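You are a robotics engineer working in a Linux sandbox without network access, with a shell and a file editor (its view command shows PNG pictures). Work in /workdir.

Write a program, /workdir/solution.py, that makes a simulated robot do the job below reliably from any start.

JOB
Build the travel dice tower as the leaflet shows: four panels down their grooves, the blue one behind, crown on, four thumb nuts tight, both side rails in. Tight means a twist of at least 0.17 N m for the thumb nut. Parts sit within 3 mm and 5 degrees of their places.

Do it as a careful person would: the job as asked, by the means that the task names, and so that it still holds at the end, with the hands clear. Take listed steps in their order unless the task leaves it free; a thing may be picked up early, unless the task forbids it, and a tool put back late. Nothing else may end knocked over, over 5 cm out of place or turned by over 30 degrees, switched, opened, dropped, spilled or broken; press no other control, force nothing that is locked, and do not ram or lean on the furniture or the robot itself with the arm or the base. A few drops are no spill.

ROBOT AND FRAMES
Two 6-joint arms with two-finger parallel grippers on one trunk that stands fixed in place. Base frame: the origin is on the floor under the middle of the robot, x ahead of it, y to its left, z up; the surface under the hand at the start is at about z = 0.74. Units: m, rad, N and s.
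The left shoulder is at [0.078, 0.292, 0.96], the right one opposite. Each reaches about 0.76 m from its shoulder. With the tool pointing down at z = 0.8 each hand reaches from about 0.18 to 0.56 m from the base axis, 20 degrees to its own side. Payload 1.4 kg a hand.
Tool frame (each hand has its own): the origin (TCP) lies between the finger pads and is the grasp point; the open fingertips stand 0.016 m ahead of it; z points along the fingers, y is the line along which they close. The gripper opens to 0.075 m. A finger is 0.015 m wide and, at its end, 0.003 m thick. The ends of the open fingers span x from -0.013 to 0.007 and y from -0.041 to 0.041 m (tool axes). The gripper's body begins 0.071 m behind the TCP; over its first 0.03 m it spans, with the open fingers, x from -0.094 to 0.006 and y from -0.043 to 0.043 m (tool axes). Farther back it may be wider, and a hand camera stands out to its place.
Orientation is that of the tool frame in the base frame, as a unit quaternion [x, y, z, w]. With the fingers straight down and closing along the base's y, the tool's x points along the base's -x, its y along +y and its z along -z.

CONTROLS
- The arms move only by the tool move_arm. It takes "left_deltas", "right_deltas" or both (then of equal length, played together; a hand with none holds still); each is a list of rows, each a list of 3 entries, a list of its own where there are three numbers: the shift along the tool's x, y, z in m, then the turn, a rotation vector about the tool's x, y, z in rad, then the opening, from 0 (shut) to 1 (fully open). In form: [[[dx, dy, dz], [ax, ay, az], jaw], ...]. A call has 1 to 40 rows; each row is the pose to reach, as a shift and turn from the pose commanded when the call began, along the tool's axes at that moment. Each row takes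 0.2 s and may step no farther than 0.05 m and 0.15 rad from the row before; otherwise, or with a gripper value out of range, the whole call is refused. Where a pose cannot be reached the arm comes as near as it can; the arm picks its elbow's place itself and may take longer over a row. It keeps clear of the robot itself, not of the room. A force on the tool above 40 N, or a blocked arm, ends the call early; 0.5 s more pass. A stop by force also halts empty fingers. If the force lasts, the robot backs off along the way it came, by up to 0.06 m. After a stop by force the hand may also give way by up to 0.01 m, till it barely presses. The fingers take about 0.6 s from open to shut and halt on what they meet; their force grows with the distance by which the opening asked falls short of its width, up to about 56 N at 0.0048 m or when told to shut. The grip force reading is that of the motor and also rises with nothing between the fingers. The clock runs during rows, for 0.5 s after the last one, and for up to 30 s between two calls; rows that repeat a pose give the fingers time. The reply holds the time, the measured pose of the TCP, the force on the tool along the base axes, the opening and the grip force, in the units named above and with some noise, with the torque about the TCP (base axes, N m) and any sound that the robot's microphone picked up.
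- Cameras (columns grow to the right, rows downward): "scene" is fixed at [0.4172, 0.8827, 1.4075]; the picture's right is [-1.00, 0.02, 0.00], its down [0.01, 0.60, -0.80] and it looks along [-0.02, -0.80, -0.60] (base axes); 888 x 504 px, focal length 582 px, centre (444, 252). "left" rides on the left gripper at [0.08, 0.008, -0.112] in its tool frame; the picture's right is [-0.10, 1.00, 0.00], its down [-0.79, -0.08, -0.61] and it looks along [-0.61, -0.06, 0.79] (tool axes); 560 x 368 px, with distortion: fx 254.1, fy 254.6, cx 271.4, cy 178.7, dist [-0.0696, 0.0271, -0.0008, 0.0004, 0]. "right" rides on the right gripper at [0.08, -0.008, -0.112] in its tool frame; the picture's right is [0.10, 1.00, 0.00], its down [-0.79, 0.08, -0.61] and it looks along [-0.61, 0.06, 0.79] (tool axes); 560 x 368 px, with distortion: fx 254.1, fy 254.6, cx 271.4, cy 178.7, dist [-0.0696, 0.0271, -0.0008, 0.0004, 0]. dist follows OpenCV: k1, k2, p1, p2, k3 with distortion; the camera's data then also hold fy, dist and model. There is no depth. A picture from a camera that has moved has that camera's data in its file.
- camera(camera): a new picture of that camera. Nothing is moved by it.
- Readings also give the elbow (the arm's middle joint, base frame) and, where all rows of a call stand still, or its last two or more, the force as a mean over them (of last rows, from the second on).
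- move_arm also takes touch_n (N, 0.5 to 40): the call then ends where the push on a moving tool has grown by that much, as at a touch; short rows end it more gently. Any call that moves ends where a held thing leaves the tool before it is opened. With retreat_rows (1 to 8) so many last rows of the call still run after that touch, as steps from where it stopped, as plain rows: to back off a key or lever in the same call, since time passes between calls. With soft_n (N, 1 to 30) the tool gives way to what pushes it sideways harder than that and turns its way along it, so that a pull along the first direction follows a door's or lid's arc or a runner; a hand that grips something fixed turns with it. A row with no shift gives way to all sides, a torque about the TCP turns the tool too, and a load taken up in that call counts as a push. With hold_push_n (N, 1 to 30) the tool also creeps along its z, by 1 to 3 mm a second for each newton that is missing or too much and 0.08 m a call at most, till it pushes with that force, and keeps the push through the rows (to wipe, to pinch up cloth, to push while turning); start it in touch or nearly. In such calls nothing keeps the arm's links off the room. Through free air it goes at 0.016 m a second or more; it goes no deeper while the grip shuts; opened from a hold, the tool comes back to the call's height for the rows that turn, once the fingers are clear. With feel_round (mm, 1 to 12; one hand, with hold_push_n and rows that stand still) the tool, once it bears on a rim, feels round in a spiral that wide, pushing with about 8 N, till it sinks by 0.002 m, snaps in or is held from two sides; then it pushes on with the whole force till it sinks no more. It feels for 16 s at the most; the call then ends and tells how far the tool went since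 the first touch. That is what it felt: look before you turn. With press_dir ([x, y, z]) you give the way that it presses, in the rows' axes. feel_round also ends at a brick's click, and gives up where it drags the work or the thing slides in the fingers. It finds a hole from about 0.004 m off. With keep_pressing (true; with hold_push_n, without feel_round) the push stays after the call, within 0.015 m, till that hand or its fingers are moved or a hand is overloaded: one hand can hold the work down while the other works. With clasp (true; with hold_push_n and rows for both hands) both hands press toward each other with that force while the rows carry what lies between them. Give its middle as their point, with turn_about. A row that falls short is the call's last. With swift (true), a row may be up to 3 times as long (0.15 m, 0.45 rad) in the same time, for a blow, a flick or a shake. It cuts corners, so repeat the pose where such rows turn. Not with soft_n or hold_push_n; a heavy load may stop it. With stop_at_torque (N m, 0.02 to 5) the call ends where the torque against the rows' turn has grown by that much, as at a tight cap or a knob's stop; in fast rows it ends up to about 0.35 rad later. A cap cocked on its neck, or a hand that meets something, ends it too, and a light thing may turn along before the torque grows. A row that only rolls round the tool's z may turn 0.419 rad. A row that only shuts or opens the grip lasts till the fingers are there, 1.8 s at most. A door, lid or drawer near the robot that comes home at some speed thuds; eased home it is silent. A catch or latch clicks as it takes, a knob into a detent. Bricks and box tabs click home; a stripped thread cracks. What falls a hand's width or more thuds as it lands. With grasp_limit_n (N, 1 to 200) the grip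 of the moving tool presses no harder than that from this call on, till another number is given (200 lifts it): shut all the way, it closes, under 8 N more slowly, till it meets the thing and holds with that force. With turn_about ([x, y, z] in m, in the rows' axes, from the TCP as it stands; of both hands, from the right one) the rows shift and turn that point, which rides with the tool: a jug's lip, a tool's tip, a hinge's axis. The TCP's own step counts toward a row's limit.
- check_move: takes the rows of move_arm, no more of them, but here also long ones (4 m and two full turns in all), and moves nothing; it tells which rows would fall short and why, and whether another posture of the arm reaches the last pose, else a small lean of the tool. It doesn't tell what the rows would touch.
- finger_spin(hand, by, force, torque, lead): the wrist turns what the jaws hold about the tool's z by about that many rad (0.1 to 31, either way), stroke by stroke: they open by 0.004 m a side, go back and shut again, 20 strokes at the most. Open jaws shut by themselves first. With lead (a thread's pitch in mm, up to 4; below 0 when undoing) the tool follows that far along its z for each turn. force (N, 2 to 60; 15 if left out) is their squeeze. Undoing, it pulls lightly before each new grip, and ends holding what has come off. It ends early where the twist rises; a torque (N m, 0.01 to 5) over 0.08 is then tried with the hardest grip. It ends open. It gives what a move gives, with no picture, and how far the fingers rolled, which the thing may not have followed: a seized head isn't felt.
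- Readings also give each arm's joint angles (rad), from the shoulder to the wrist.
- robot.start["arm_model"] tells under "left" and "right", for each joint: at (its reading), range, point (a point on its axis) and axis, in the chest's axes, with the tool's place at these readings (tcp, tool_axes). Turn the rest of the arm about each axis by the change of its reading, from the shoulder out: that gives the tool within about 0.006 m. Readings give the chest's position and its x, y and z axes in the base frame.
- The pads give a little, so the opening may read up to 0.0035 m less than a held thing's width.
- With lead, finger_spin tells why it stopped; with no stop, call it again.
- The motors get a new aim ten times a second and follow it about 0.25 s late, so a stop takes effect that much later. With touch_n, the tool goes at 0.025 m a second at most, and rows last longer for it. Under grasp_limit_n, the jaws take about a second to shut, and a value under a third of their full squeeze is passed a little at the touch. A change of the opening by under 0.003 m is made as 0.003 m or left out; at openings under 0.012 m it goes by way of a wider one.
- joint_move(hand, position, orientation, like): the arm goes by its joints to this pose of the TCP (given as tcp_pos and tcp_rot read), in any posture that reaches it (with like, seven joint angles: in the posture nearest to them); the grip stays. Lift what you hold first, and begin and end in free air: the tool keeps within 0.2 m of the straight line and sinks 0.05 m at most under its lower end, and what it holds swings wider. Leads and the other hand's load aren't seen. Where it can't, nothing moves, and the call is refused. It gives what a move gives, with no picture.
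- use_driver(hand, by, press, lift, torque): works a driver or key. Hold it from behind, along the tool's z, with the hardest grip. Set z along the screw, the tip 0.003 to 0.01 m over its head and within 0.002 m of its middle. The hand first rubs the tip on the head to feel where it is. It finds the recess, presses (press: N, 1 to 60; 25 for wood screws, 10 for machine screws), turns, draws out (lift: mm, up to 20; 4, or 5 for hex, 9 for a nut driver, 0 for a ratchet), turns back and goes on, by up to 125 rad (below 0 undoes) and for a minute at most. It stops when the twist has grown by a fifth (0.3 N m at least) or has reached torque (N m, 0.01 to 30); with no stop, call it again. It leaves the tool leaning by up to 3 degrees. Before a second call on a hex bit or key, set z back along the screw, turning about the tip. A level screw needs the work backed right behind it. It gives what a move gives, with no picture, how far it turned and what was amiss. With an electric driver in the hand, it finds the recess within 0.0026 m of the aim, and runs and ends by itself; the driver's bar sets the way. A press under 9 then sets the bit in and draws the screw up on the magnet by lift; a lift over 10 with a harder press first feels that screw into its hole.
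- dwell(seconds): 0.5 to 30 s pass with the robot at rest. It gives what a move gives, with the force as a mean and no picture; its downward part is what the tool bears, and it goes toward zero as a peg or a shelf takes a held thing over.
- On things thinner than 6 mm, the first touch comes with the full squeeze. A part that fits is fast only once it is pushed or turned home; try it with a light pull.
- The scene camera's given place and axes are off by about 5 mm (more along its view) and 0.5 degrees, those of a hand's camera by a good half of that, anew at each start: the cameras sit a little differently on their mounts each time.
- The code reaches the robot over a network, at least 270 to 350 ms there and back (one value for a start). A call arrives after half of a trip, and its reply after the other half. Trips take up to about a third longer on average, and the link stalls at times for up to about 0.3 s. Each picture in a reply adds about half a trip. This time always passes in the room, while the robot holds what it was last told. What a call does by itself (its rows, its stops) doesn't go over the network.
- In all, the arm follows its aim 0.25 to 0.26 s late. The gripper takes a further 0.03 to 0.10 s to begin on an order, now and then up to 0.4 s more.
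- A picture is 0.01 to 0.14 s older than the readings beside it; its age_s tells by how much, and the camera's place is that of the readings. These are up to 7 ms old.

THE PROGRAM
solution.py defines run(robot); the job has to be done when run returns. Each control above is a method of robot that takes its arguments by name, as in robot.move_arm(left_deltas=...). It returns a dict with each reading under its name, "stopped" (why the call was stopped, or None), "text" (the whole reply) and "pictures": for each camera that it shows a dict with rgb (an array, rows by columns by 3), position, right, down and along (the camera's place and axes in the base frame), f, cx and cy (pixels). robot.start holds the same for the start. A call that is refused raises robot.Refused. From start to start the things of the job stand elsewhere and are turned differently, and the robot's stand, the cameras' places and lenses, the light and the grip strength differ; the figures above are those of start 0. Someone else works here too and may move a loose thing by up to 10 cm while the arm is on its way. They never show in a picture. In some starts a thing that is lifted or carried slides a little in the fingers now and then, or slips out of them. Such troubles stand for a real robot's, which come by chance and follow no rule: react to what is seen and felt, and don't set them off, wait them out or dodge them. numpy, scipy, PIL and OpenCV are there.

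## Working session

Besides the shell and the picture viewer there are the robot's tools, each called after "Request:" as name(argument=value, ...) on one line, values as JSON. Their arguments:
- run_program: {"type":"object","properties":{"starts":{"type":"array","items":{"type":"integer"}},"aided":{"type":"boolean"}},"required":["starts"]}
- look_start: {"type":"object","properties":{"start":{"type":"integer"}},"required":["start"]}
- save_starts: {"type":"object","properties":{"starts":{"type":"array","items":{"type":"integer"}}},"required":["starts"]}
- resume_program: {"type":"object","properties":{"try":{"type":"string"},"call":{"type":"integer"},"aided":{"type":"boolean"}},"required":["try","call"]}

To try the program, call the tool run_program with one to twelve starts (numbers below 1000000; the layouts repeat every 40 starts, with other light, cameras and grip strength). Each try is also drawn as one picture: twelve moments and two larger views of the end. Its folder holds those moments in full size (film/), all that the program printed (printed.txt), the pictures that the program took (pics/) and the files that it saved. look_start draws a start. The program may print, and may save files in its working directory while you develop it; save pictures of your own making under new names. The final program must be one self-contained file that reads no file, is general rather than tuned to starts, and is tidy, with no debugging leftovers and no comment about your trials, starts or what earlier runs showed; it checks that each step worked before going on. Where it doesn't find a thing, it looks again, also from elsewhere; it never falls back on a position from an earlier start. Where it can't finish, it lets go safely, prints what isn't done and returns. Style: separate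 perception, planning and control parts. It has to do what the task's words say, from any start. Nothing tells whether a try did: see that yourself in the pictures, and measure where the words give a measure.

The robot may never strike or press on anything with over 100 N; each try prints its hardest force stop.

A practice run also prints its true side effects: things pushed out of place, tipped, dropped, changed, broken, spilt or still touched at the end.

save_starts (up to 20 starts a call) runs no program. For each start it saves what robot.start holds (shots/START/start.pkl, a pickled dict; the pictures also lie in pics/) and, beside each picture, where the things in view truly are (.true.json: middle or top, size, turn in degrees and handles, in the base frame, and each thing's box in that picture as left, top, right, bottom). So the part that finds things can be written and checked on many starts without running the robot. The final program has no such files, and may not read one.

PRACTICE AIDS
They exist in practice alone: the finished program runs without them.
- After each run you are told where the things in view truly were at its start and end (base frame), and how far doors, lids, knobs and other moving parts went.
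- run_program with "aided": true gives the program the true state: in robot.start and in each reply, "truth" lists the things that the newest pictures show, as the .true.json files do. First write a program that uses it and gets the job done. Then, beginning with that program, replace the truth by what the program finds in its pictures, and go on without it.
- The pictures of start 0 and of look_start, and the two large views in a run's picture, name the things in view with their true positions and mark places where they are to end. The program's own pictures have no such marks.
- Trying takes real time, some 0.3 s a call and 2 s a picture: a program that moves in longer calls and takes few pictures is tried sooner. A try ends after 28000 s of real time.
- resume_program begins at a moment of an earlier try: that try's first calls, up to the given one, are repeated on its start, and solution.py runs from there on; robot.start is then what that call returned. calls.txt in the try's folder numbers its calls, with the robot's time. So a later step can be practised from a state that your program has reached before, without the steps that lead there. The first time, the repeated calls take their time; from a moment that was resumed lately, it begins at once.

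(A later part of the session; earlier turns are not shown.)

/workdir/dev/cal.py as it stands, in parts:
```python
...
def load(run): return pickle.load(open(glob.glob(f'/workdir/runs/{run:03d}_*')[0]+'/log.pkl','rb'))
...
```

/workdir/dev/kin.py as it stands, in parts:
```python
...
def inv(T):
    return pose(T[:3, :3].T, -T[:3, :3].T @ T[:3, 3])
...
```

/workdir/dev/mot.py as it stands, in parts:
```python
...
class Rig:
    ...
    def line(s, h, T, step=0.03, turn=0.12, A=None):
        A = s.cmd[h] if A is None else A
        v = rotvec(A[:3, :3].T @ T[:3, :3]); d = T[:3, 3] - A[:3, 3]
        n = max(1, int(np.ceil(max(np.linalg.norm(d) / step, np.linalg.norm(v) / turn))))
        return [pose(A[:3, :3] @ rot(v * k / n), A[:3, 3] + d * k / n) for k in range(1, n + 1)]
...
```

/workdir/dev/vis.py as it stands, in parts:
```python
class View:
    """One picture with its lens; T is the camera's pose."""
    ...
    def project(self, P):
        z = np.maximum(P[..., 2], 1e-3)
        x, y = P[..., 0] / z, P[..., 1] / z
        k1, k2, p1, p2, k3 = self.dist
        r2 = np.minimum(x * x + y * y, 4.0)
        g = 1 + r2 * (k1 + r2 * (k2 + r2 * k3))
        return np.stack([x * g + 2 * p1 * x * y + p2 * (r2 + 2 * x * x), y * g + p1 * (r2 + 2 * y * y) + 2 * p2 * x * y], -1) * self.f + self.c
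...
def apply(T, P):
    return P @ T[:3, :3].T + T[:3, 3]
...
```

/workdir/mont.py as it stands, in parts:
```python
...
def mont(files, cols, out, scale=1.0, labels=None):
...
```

View /workdir/start0/pics/000_scene.png

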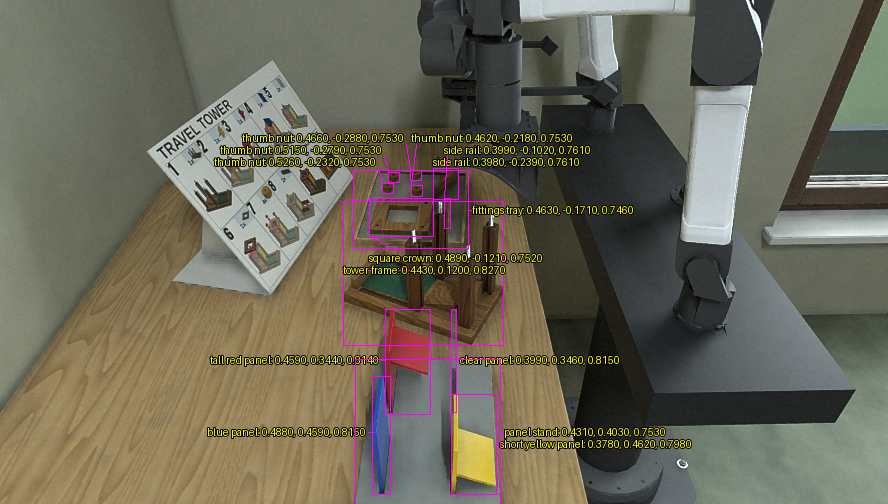

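View /workdir/v/m.png

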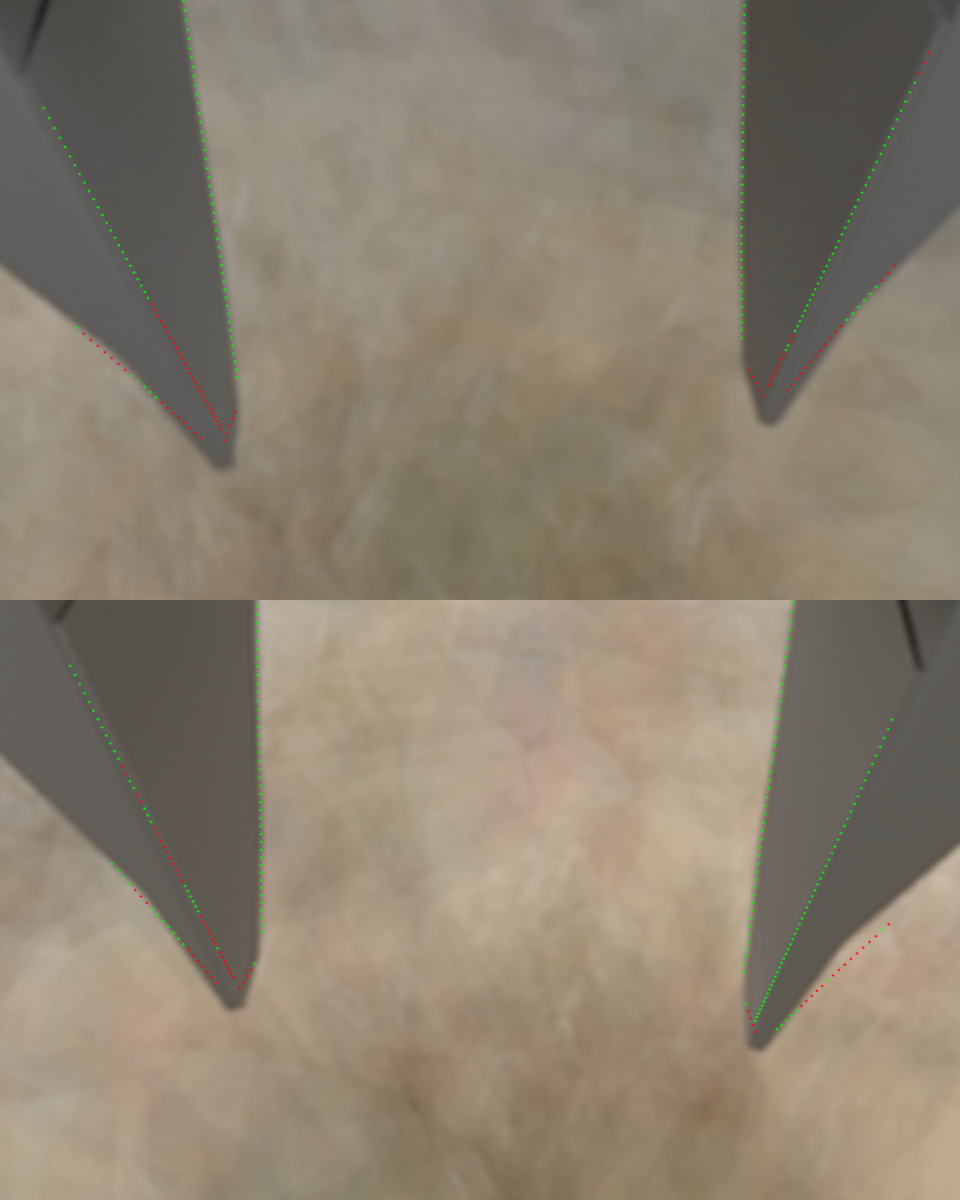

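```bash
cd /workdir; ls v pics shots/0 shots/0/pics; cat shots/0/pics/*scene.true.json | head -c 5000; cat mont.py
```

```text
pics:

shots/0:
pics
start.pkl

shots/0/pics:
000_left.json
000_left.png
000_left.true.json
000_right.json
000_right.png
000_right.true.json
000_scene.json
000_scene.png
000_scene.true.json

v:
a.png
m.png
{"time_s": 0.0, "things": [{"name": "tower frame", "centre": [0.443, 0.12, 0.827], "size": [0.24, 0.136, 0.174], "yaw": -27.0, "tilt": 0, "foot_top_z": [0.74, 0.914], "box": [343, 201, 503, 345]}, {"name": "short yellow panel", "centre": [0.378, 0.462, 0.798], "size": [0.079, 0.053, 0.102], "yaw": -92.0, "tilt": 2, "foot_top_z": [0.747, 0.85], "box": [451, 394, 496, 494]}, {"name": "clear panel", "centre": [0.399, 0.346, 0.815], "size": [0.079, 0.005, 0.134], "yaw": -92.0, "tilt": 0, "foot_top_z": [0.748, 0.882], "box": [451, 309, 456, 412]}, {"name": "blue panel", "centre": [0.488, 0.459, 0.815], "size": [0.079, 0.005, 0.134], "yaw": -92.0, "tilt": 0, "foot_top_z": [0.748, 0.882], "box": [372, 376, 390, 494]}, {"name": "tall red panel", "centre": [0.459, 0.344, 0.814], "size": [0.079, 0.053, 0.134], "yaw": -92.0, "tilt": 2, "foot_top_z": [0.747, 0.882], "box": [385, 309, 430, 414]}, {"name": "square crown", "centre": [0.489, -0.121, 0.752], "size": [0.118, 0.118, 0.012], "yaw": -95.0, "tilt": 0, "foot_top_z": [0.746, 0.758], "box": [369, 198, 433, 236]}, {"name": "side rail", "centre": [0.398, -0.239, 0.761], "size": [0.096, 0.01, 0.03], "yaw": 59.0, "tilt": 0, "foot_top_z": [0.746, 0.776], "box": [433, 168, 458, 199]}, {"name": "side rail", "centre": [0.399, -0.102, 0.761], "size": [0.096, 0.01, 0.03], "yaw": -95.0, "tilt": 0, "foot_top_z": [0.746, 0.776], "box": [444, 198, 450, 228]}, {"name": "thumb nut", "centre": [0.526, -0.232, 0.753],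 "size": [0.024, 0.024, 0.015], "yaw": 72.0, "tilt": 0, "foot_top_z": [0.746, 0.761], "box": [382, 183, 393, 193]}, {"name": "thumb nut", "centre": [0.515, -0.279, 0.753], "size": [0.024, 0.024, 0.015], "yaw": -95.0, "tilt": 0, "foot_top_z": [0.746, 0.761], "box": [388, 172, 399, 182]}, {"name": "thumb nut", "centre": [0.462, -0.218, 0.753], "size": [0.024, 0.024, 0.015], "yaw": -95.0, "tilt": 0, "foot_top_z": [0.746, 0.761], "box": [411, 185, 422, 196]}, {"name": "thumb nut", "centre": [0.466, -0.288, 0.753], "size": [0.024, 0.024, 0.015], "yaw": 173.0, "tilt": 0, "foot_top_z": [0.746, 0.761], "box": [410, 170, 421, 180]}, {"name": "fittings tray", "centre": [0.463, -0.171, 0.746], "size": [0.28, 0.215, 0.013], "yaw": -95.0, "tilt": 0, "foot_top_z": [0.74, 0.753], "box": [353, 170, 468, 248]}, {"name": "panel stand", "centre": [0.431, 0.403, 0.753], "size": [0.23, 0.17, 0.026], "yaw": -92.0, "tilt": 0, "foot_top_z": [0.74, 0.766], "box": [355, 359, 500, 504]}]}import sys, cv2, numpy as np
def mont(files, cols, out, scale=1.0, labels=None):
    ims=[cv2.imread(f) if isinstance(f,str) else f for f in files]
    ims=[cv2.resize(i,None,fx=scale,fy=scale,interpolation=cv2.INTER_AREA if scale<1 else cv2.INTER_CUBIC) for i in ims]
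    h=max(i.shape[0] for i in ims); w=max(i.shape[1] for i in ims)
    rows=(len(ims)+cols-1)//cols
    M=np.zeros((rows*h,cols*w,3),np.uint8)
    for k,i in enumerate(ims):
        y,x=(k//cols)*h,(k%cols)*w
        M[y:y+i.shape[0],x:x+i.shape[1]]=i
        if labels: cv2.putText(M,str(labels[k]),(x+4,y+16),0,0.55,(0,255,255),2)
    cv2.imwrite(out,M)
if __name__=='__main__':
    out=sys.argv[1]; cols=int(sys.argv[2]); sc=float(sys.argv[3]); fs=sys.argv[4:]
    mont(fs,cols,out,sc,[f.split('/')[-1][:-4] for f in fs])
```

```bash
cd /workdir; python mont.py v/m.png 4 0.8 shots/{0,1,2,3,4,5}/pics/000_{left,right}.png; cat > dev/lay.py <<'E'
import json,pickle,numpy as np
def things(s):
    out={}
    for c in ('scene','left','right'):
        for t in json.load(open(f'/workdir/shots/{s}/pics/000_{c}.true.json'))['things']:
            l=out.setdefault(t['name'],[])
            if not any(np.allclose(t['centre'],u['centre']) for u in l): l.append(t)
    return out
if __name__=='__main__':
  for s in range(40):
    t=things(s); f=lambda n:'(%.2f %5.2f %4d)'%(*t[n][0]['centre'][:2],t[n][0]['yaw']) if n in t else '-'
    print(s,'stand',f('panel stand'),'frame',f('tower frame'),'tray',f('fittings tray'),'crown',f('square crown'),'nuts',' '.join('%.2f,%.2f'%tuple(n['centre'][:2]) for n in t['thumb nut']))
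E
python dev/lay.py
```

```text
0 stand (0.43  0.40  -92) frame (0.44  0.12  -27) tray (0.46 -0.17  -95) crown (0.49 -0.12  -95) nuts 0.53,-0.23 0.52,-0.28 0.46,-0.22 0.47,-0.29
1 stand (0.35  0.28  -99) frame (0.41 -0.02 -175) tray (0.39 -0.28  -89) crown (0.41 -0.23  -89) nuts 0.46,-0.33 0.46,-0.38 0.40,-0.33 0.39,-0.40
2 stand (0.49  0.20  -90) frame (0.46 -0.09    4) tray (0.51 -0.38  -92) crown (0.53 -0.32  -92) nuts 0.57,-0.42 0.57,-0.48 0.51,-0.42 0.51,-0.48
3 stand (0.47  0.36 -117) frame (0.51  0.08 -169) tray (0.51 -0.22  -82) crown (0.52 -0.17  -82) nuts 0.57,-0.26 0.58,-0.32 0.52,-0.27 0.52,-0.33
4 stand (0.48  0.35 -101) frame (0.49  0.09   11) tray (0.48 -0.22  -82) crown (0.50 -0.16  -82) nuts 0.55,-0.26 0.56,-0.31 0.49,-0.27 0.51,-0.33
5 stand (0.47  0.24  -96) frame (0.52 -0.03 -162) tray (0.50 -0.33  -84) crown (0.52 -0.28  -84) nuts 0.58,-0.36 0.57,-0.43 0.51,-0.38 0.51,-0.44
6 stand (0.36  0.31  -99) frame (0.39  0.03 -114) tray (0.40 -0.28  -92) crown (0.43 -0.22  -92) nuts 0.47,-0.33 0.47,-0.39 0.41,-0.32 0.40,-0.38
7 stand (0.34  0.35  -90) frame (0.32  0.08   65) tray (0.35 -0.23  -90) crown (0.37 -0.17  -90) nuts 0.40,-0.26 0.41,-0.33 0.36,-0.27 0.36,-0.32
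8 stand (0.44  0.25  -90) frame (0.45 -0.02 -117) tray (0.46 -0.32  -90) crown (0.48 -0.27  -90) nuts 0.51,-0.39 0.51,-0.44 0.46,-0.37 0.46,-0.43
9 stand (0.47  0.40  -89) frame (0.46  0.16   14) tray (0.49 -0.18  -96) crown (0.52 -0.13  -96) nuts 0.55,-0.23 0.55,-0.28 0.49,-0.22 0.49,-0.28
10 stand (0.39  0.40  -90) frame (0.38  0.12   21) tray (0.42 -0.17  -91) crown (0.44 -0.12  -91) nuts 0.48,-0.22 0.48,-0.28 0.41,-0.23 0.42,-0.28
11 stand (0.32  0.24  -91) frame (0.33 -0.03 -159) tray (0.34 -0.31  -85) crown (0.36 -0.26  -85) nuts 0.41,-0.35 0.41,-0.41 0.35,-0.36 0.36,-0.42
12 stand (0.40  0.26 -101) frame (0.45 -0.02  -89) tray (0.43 -0.33  -88) crown (0.45 -0.27  -88) nuts 0.49,-0.37 0.50,-0.43 0.44,-0.37 0.44,-0.43
13 stand (0.46  0.34  -78) frame (0.45  0.09   21) tray (0.50 -0.23  -90) crown (0.52 -0.17  -90) nuts 0.56,-0.27 0.56,-0.33 0.51,-0.28 0.50,-0.33
14 stand (0.38  0.34  -78) frame (0.40  0.08  -28) tray (0.42 -0.23  -91) crown (0.44 -0.17  -91) nuts 0.48,-0.27 0.49,-0.32 0.42,-0.29 0.42,-0.33
15 stand (0.44  0.21  -94) frame (0.52 -0.09   -6) tray (0.49 -0.37  -90) crown (0.51 -0.32  -90) nuts 0.55,-0.42 0.55,-0.47 0.49,-0.43 0.49,-0.47
16 stand (0.39  0.25  -90) frame (0.35 -0.02   49) tray (0.41 -0.31  -88) crown (0.43 -0.26  -88) nuts 0.46,-0.38 0.47,-0.41 0.41,-0.36 0.42,-0.42
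17 stand (0.46  0.40  -94) frame (0.53  0.12  -92) tray (0.52 -0.18  -93) crown (0.54 -0.13  -93) nuts 0.57,-0.23 0.57,-0.28 0.52,-0.23 0.51,-0.28
18 stand (0.37  0.23  -83) frame (0.38 -0.04 -141) tray (0.40 -0.33  -90) crown (0.42 -0.27  -90) nuts 0.46,-0.37 0.46,-0.43 0.40,-0.37 0.41,-0.45
19 stand (0.33  0.34  -93) frame (0.35  0.06  158) tray (0.36 -0.22  -84) crown (0.38 -0.17  -84) nuts 0.42,-0.26 0.43,-0.32 0.37,-0.27 0.37,-0.32
20 stand (0.37  0.29  -95) frame (0.36 -0.01  164) tray (0.41 -0.28  -87) crown (0.43 -0.23  -87) nuts 0.48,-0.33 0.48,-0.38 0.42,-0.33 0.40,-0.39
21 stand (0.43  0.33  -78) frame (0.39  0.06  -17) tray (0.46 -0.23  -78) crown (0.47 -0.17  -78) nuts 0.52,-0.26 0.54,-0.31 0.47,-0.27 0.48,-0.33
22 stand (0.39  0.34  -85) frame (0.34  0.07  -44) tray (0.39 -0.23  -92) crown (0.42 -0.18  -92) nuts 0.46,-0.26 0.45,-0.33 0.40,-0.28 0.39,-0.33
23 stand (0.42  0.25  -91) frame (0.43 -0.01  148) tray (0.45 -0.32  -88) crown (0.48 -0.28  -87) nuts 0.52,-0.37 0.52,-0.42 0.46,-0.37 0.46,-0.43
24 stand (0.39  0.35  -90) frame (0.37  0.08  -72) tray (0.39 -0.23  -94) crown (0.42 -0.17  -94) nuts 0.45,-0.28 0.44,-0.33 0.40,-0.26 0.39,-0.33
25 stand (0.29  0.29  -89) frame (0.32  0.03  165) tray (0.35 -0.27 -106) crown (0.39 -0.23 -106) nuts 0.40,-0.34 0.38,-0.39 0.34,-0.32 0.33,-0.37
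26 stand (0.43  0.20  -89) frame (0.44 -0.05 -163) tray (0.45 -0.37  -86) crown (0.47 -0.31  -86) nuts 0.51,-0.41 0.52,-0.47 0.46,-0.41 0.47,-0.47
27 stand (0.40  0.35  -89) frame (0.48  0.08  -76) tray (0.46 -0.21  -88) crown (0.48 -0.16  -88) nuts 0.52,-0.26 0.54,-0.32 0.46,-0.26 0.46,-0.32
28 stand (0.39  0.25  -90) frame (0.41 -0.02  104) tray (0.38 -0.33  -84) crown (0.40 -0.28  -84) nuts 0.45,-0.37 0.46,-0.43 0.40,-0.39 0.40,-0.43
29 stand (0.44  0.35  -90) frame (0.41  0.07  129) tray (0.46 -0.22  -91) crown (0.48 -0.17  -91) nuts 0.52,-0.27 0.53,-0.31 0.46,-0.27 0.46,-0.33
30 stand (0.37  0.40  -92) frame (0.33  0.12  -75) tray (0.41 -0.18  -84) crown (0.43 -0.13  -84) nuts 0.48,-0.22 0.48,-0.28 0.42,-0.21 0.43,-0.28
31 stand (0.35  0.31  -92) frame (0.34  0.04   96) tray (0.39 -0.26  -90) crown (0.42 -0.20   76) nuts 0.45,-0.31 0.45,-0.36 0.39,-0.31 0.39,-0.36
32 stand (0.47  0.31  -90) frame (0.46  0.04  135) tray (0.51 -0.26  -95) crown (0.54 -0.21  -95) nuts 0.57,-0.31 0.56,-0.37 0.51,-0.31 0.50,-0.36
33 stand (0.49  0.34  -84) frame (0.54  0.06   31) tray (0.54 -0.23  -91) crown (0.55 -0.16  -91) nuts 0.60,-0.28 0.60,-0.33 0.53,-0.26 0.55,-0.35
34 stand (0.48  0.33  -82) frame (0.47  0.05 -172) tray (0.50 -0.23  -86) crown (0.52 -0.18  -86) nuts 0.56,-0.28 0.57,-0.35 0.51,-0.28 0.51,-0.34
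35 stand (0.48  0.18  -84) frame (0.51 -0.09  -78) tray (0.50 -0.38  -90) crown (0.52 -0.32  -90) nuts 0.56,-0.42 0.56,-0.48 0.50,-0.42 0.50,-0.48
36 stand (0.48  0.28  -82) frame (0.52  0.03 -174) tray (0.50 -0.28  -89) crown (0.52 -0.23  -89) nuts 0.56,-0.32 0.56,-0.38 0.50,-0.33 0.49,-0.40
37 stand (0.34  0.29  -85) frame (0.41 -0.02  -11) tray (0.40 -0.28  -93) crown (0.42 -0.23  -93) nuts 0.45,-0.33 0.45,-0.39 0.40,-0.33 0.39,-0.38
38 stand (0.43  0.25  -91) frame (0.38 -0.02  -66) tray (0.44 -0.33  -93) crown (0.46 -0.28  -93) nuts 0.51,-0.37 0.50,-0.44 0.45,-0.36 0.43,-0.43
39 stand (0.44  0.39  -79) frame (0.39  0.18  180) tray (0.43 -0.18  -91) crown (0.45 -0.12  -91) nuts 0.51,-0.23 0.49,-0.28 0.43,-0.22 0.43,-0.28
```

View /workdir/v/m.png

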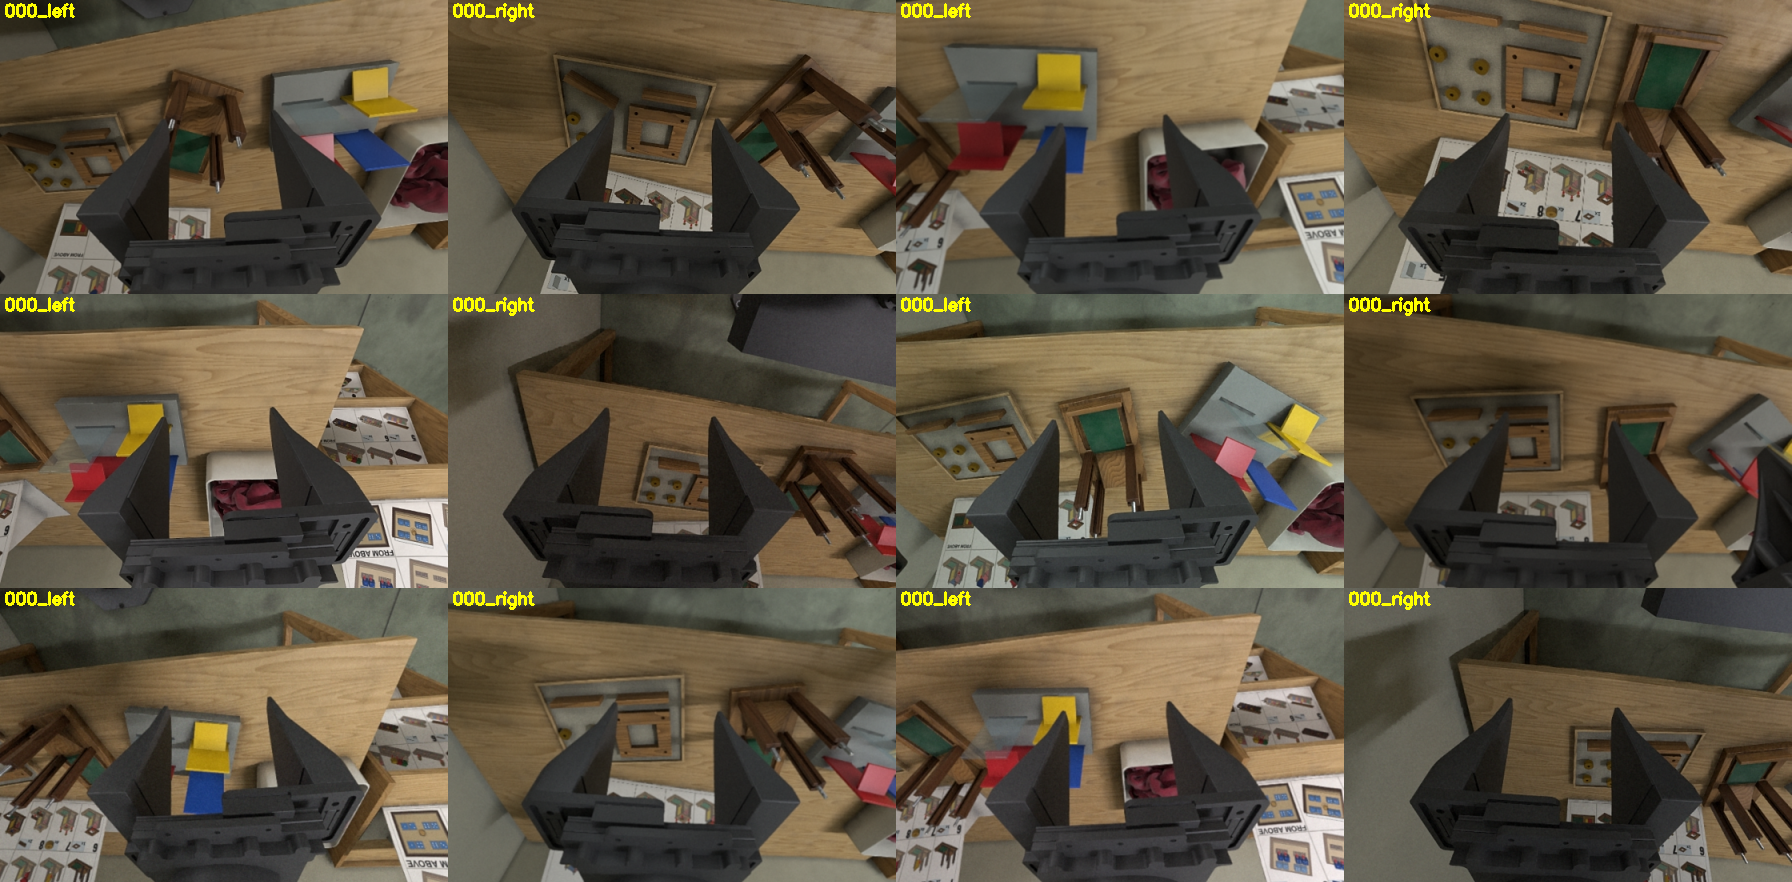

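```bash
cd /workdir; cat > dev/t2.py <<'E'
exec(open('/workdir/dev/cal.py').read())
def top(v,x0=0.1,x1=0.8,y0=-0.7,y1=0.7,res=0.003,z=0.74):
    X,Y=np.meshgrid(np.arange(x1,x0,-res),np.arange(y1,y0,-res),indexing='ij')
    P=apply(inv(v.T),np.stack([X,Y,0*X+z],-1)); uv=v.project(P).astype(np.float32)
    im=cv2.remap(v.rgb[:,:,::-1].copy(),uv[...,0],uv[...,1],cv2.INTER_LINEAR); im[(P[...,2]<0.05)|((P[...,0]**2+P[...,1]**2)>3*P[...,2]**2)]=0
    for x in np.arange(0.2,0.8,0.1): cv2.line(im,(0,int((x1-x)/res)),(im.shape[1],int((x1-x)/res)),(0,255,255),1)
    for y in np.arange(-0.6,0.7,0.3): cv2.line(im,(int((y1-y)/res),0),(int((y1-y)/res),999),(0,255,255),1)
    return im
ims=[];lab=[]
for s in (2,3,9,17,25,33,35):
    st=pickle.load(open(f'/workdir/shots/{s}/start.pkl','rb'))
    for c in('left','right','scene'): ims.append(top(View(st['pictures'][c]))); lab.append(f'{s} {c}')
mont(ims,3,'/workdir/v/m.png',1,lab)
E
python dev/t2.py
```

```text
(no output)
```

View /workdir/v/m.png

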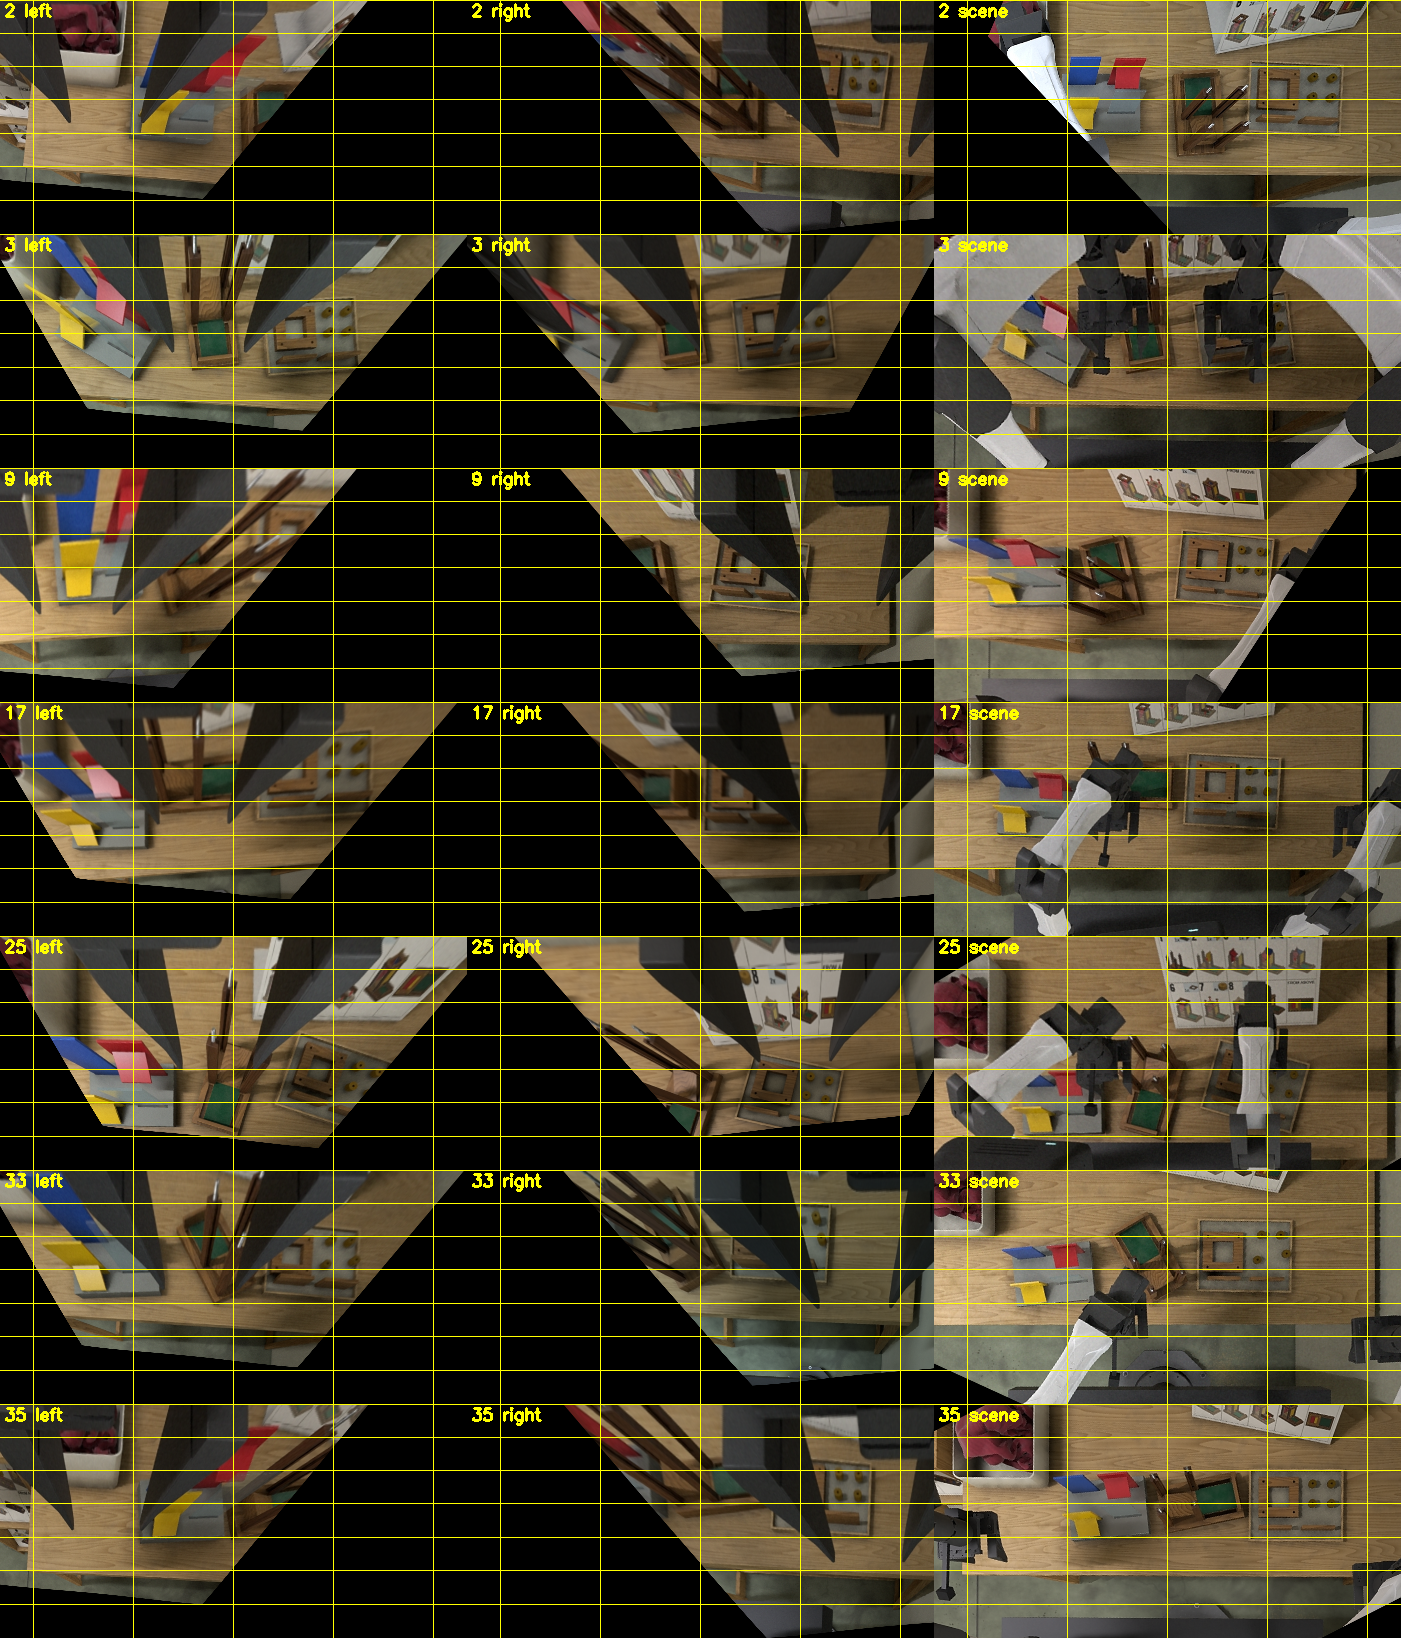

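```bash
cd /workdir
python - <<'E'
import pickle,numpy as np
exec(open('/workdir/dev/cal.py').read())
r=pickle.load(open('dev/r6.pkl','rb')); print(type(r),len(r)); print(r[0])
L=load(6); print([ (e['cam'][0],e['tag']) for e in L])
print(L[0]['r']['text'])
st=pickle.load(open('shots/18/start.pkl','rb')); print(st.keys()); print(st['arm_model'])
print(pickle.load(open('dev/F1.pkl','rb'))[0] if isinstance(pickle.load(open('dev/F1.pkl','rb')),tuple) else pickle.load(open('dev/F1.pkl','rb')))
E
```

```text
<class 'list'> 68
(array([[-0.3766,  0.8084,  0.4524,  0.0306],
       [ 0.8899,  0.18  ,  0.4191, -0.1174],
       [ 0.2573,  0.5605, -0.7872,  0.3774],
       [ 0.    ,  0.    ,  0.    ,  1.    ]]), array([[ 2.6581e+08,  8.7218e+07, -4.1832e+06, -9.5302e+06,  2.8501e+07, -8.9438e+06],
       [ 8.7218e+07,  1.0832e+08,  4.6736e+07, -7.6905e+06,  9.6633e+06, -3.8662e+06],
       [-4.1832e+06,  4.6736e+07,  4.2265e+07, -2.4832e+06,  2.3042e+04, -1.3316e+05],
       [-9.5302e+06, -7.6905e+06, -2.4832e+06,  8.9526e+05, -1.2287e+06,  5.0434e+05],
       [ 2.8501e+07,  9.6633e+06,  2.3042e+04, -1.2287e+06,  3.6880e+06, -1.1561e+06],
       [-8.9438e+06, -3.8662e+06, -1.3316e+05,  5.0434e+05, -1.1561e+06,  1.1704e+06]]), np.float64(0.6137264373301907), np.float64(1376.5734737533162), np.float64(0.7333155187281751))
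[('l', 'view'), ('l', 'view'), ('l', 'view'), ('l', 'view'), ('l', 'view'), ('l', 'view'), ('l', 'view'), ('l', 'view'), ('l', 'view'), ('l', 'view'), ('l', 'view'), ('l', 'view'), ('l', 'view'), ('l', 'view'), ('l', 'view'), ('l', 'view'), ('l', 'view'), ('l', 'view'), ('l', 'view'), ('l', 'view'), ('l', 'view'), ('l', 'view'), ('l', 'j0 0.03'), ('l', 'j0 0.01'), ('l', 'j0 -0.03'), ('l', 'j0 -0.01'), ('l', 'j1 0.03'), ('l', 'j1 0.01'), ('l', 'j1 -0.03'), ('l', 'j1 -0.01'), ('l', 'j2 0.03'), ('l', 'j2 0.01'), ('l', 'j2 -0.03'), ('l', 'j2 -0.01'), ('l', 'j3 0.03'), ('l', 'j3 0.01'), ('l', 'j3 -0.03'), ('l', 'j3 -0.01'), ('l', 'j4 0.03'), ('l', 'j4 0.01'), ('l', 'j4 -0.03'), ('l', 'j4 -0.01'), ('l', 'j5 0.03'), ('l', 'j5 0.01'), ('l', 'j5 -0.03'), ('l', 'j5 -0.01'), ('r', 'view'), ('r', 'view'), ('r', 'view'), ('r', 'view'), ('r', 'view'), ('r', 'view'), ('r', 'view'), ('r', 'view'), ('r', 'view'), ('r', 'view'), ('r', 'view'), ('r', 'view'), ('r', 'view'), ('r', 'view'), ('r', 'view'), ('r', 'view'), ('r', 'view'), ('r', 'view'), ('r', 'view'), ('r', 'view'), ('r', 'view'), ('r', 'view')]
clock: 7.2
left_tcp_pos: [0.2576, 0.0358, 0.9671]
left_tcp_rot: [0.799, 0.549, 0.19, 0.156]
left_force: [0.2, -2.1, 0.8]
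left_ft_torque: [-0.04, 0.05, 0.01]
left_grip_width: 0.075
left_grip_force: 0.0
left_joint angles: [1.234, 0.12, 0.0, 1.859, 0.944, 2.019, -0.752]
left_elbow: [0.0771, 0.2511, 1.222]
right_tcp_pos: [0.2504, -0.4807, 0.9993]
right_tcp_rot: [-0.001, 0.995, 0.001, 0.098]
right_force: [1.2, -1.1, 0.3]
right_ft_torque: [-0.02, 0.05, -0.03]
right_grip_width: 0.075
right_grip_force: 0.0
right_joint angles: [-0.733, -0.044, 0.0, 1.773, 1.267, 1.44, -0.724]
right_elbow: [0.0661, -0.306, 1.224]
left joints allow a turn about the tool's z of: [1.222, -2.967]
chest position: [-0.0002, 0.0002, 0.9598]
chest axes: [[1.0, 0.0, 0.0], [0.0, 1.0, 0.0], [0.0, 0.0, 1.0]]
head pan, tilt: [0.052, 1.075]
dict_keys(['stopped', 'text', 'clock', 'left_tcp_pos', 'left_tcp_rot', 'left_force', 'left_ft_torque', 'left_grip_width', 'left_grip_force', 'left_joint angles', 'left_elbow', 'right_tcp_pos', 'right_tcp_rot', 'right_force', 'right_ft_torque', 'right_grip_width', 'right_grip_force', 'right_joint angles', 'right_elbow', 'chest position', 'chest axes', 'head pan, tilt', 'pictures', 'arm_model'])
{'left': {'at': [0.76655, 0.28938, 0.0, 1.49173, 1.36101, 1.56608, 0.76376], 'range': [[-2.58309, 3.01942], [-1.53589, 2.05949], [0.0, 0.0], [0.03491, 3.05433], [-1.53589, 1.53589], [0.03491, 3.10669], [-2.05949, 2.05949]], 'point': [[0.06, 0.3, -0.0409], [0.0744, 0.2861, 0.0], [0.0744, 0.2861, 0.0], [0.1286, 0.2339, 0.253], [0.3103, 0.059, 0.2606], [0.3387, 0.0316, 0.1866], [0.3101, 0.0589, 0.1513]], 'axis': [[0.0, 0.0, -1.0], [0.6936, 0.7204, 0.0], [0.0, 0.0, 0.0], [0.6936, 0.7204, 0.0], [0.6936, 0.7204, 0.0], [0.7204, -0.6936, -0.0006], [0.0036, 0.003, 1.0]], 'slides': [False, False, False, False, False, False, False], 'tcp': [0.2657, 0.0587, 0.0204], 'tool_axes': [[-1.0, 0.0026, 0.0036], [0.0026, 1.0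, -0.003], [-0.0036, -0.003, -1.0]]}, 'right': {'at': [0.24522, 0.18309, 0.0, 1.62455, 1.33064, 1.56783, 0.24696], 'range': [[-2.58309, 3.01942], [-1.53589, 2.05949], [0.0, 0.0], [0.03491, 3.05433], [-1.53589, 1.53589], [0.03491, 3.10669], [-2.05949, 2.05949]], 'point': [[0.06, -0.3, -0.0409], [0.0794, -0.2951, 0.0], [0.0794, -0.2951, 0.0], [0.126, -0.2835, 0.2596], [0.3707, -0.2222, 0.2604], [0.4093, -0.2126, 0.1865], [0.3711, -0.2221, 0.1511]], 'axis': [[0.0, 0.0, 1.0], [-0.2427, 0.9701, 0.0], [0.0, 0.0, 0.0], [-0.2427, 0.9701, 0.0], [-0.2427, 0.9701, 0.0], [-0.9701, -0.2427, -0.0032], [0.0024, 0.0037, -1.0]], 'slides': [False, False, False, False, False, False, False], 'tcp': [0.3274, -0.2215, 0.02], 'tool_axes': [[-1.0, 0.0018, -0.0024], [0.0018, 1.0, 0.0037], [0.0024, 0.0037, -1.0]]}}
{'bx': 0.12, 'by': np.float64(0.06827783954182363), 'hb': np.float64(0.01792937603153372), 'sd': np.float64(0.0051620538512281945), 's0': np.float64(0.004522391308432719), 's1': np.float64(0.10196980495236979), 't0': np.float64(0.03863152287273039), 't1': np.float64(0.05088161441035766), 'e0': np.float64(0.10579179518947092), 'e1': np.float64(0.1141382563488689), 'ey': np.float64(0.049994037184945474), 'eh': np.float64(0.04134109311598412), 'xc': np.float64(-0.05448057861218783), 'a': np.float64(0.04511334726718815), 'gb': np.float64(0.0050868129343746675), 'wo': np.float64(0.009857617304094976), 'wi': np.float64(0.00960195776878806), 'go': np.float64(0.0030842960850156744), 'gi': np.float64(0.002954907052783211), 'ht': np.float64(0.1547078747048773), 'hy': np.float64(0.0528722441429253), 'rs': np.float64(0.003052654711635583), 'rt': np.float64(0.001601481609555798), 'hs': 0.174, 'r0': np.float64(-0.014151750580016852), 'r1': np.float64(-0.0944956541942627), 'rz0': np.float64(0.020572860470229076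), 'rz1': np.float64(0.04805519277082611), 'ry': np.float64(0.03331987456372023), 'hf': np.float64(0.02105292259126371), 'f0': np.float64(-0.006768342804972601), 'fy': np.float64(0.0381299545128743)}
```

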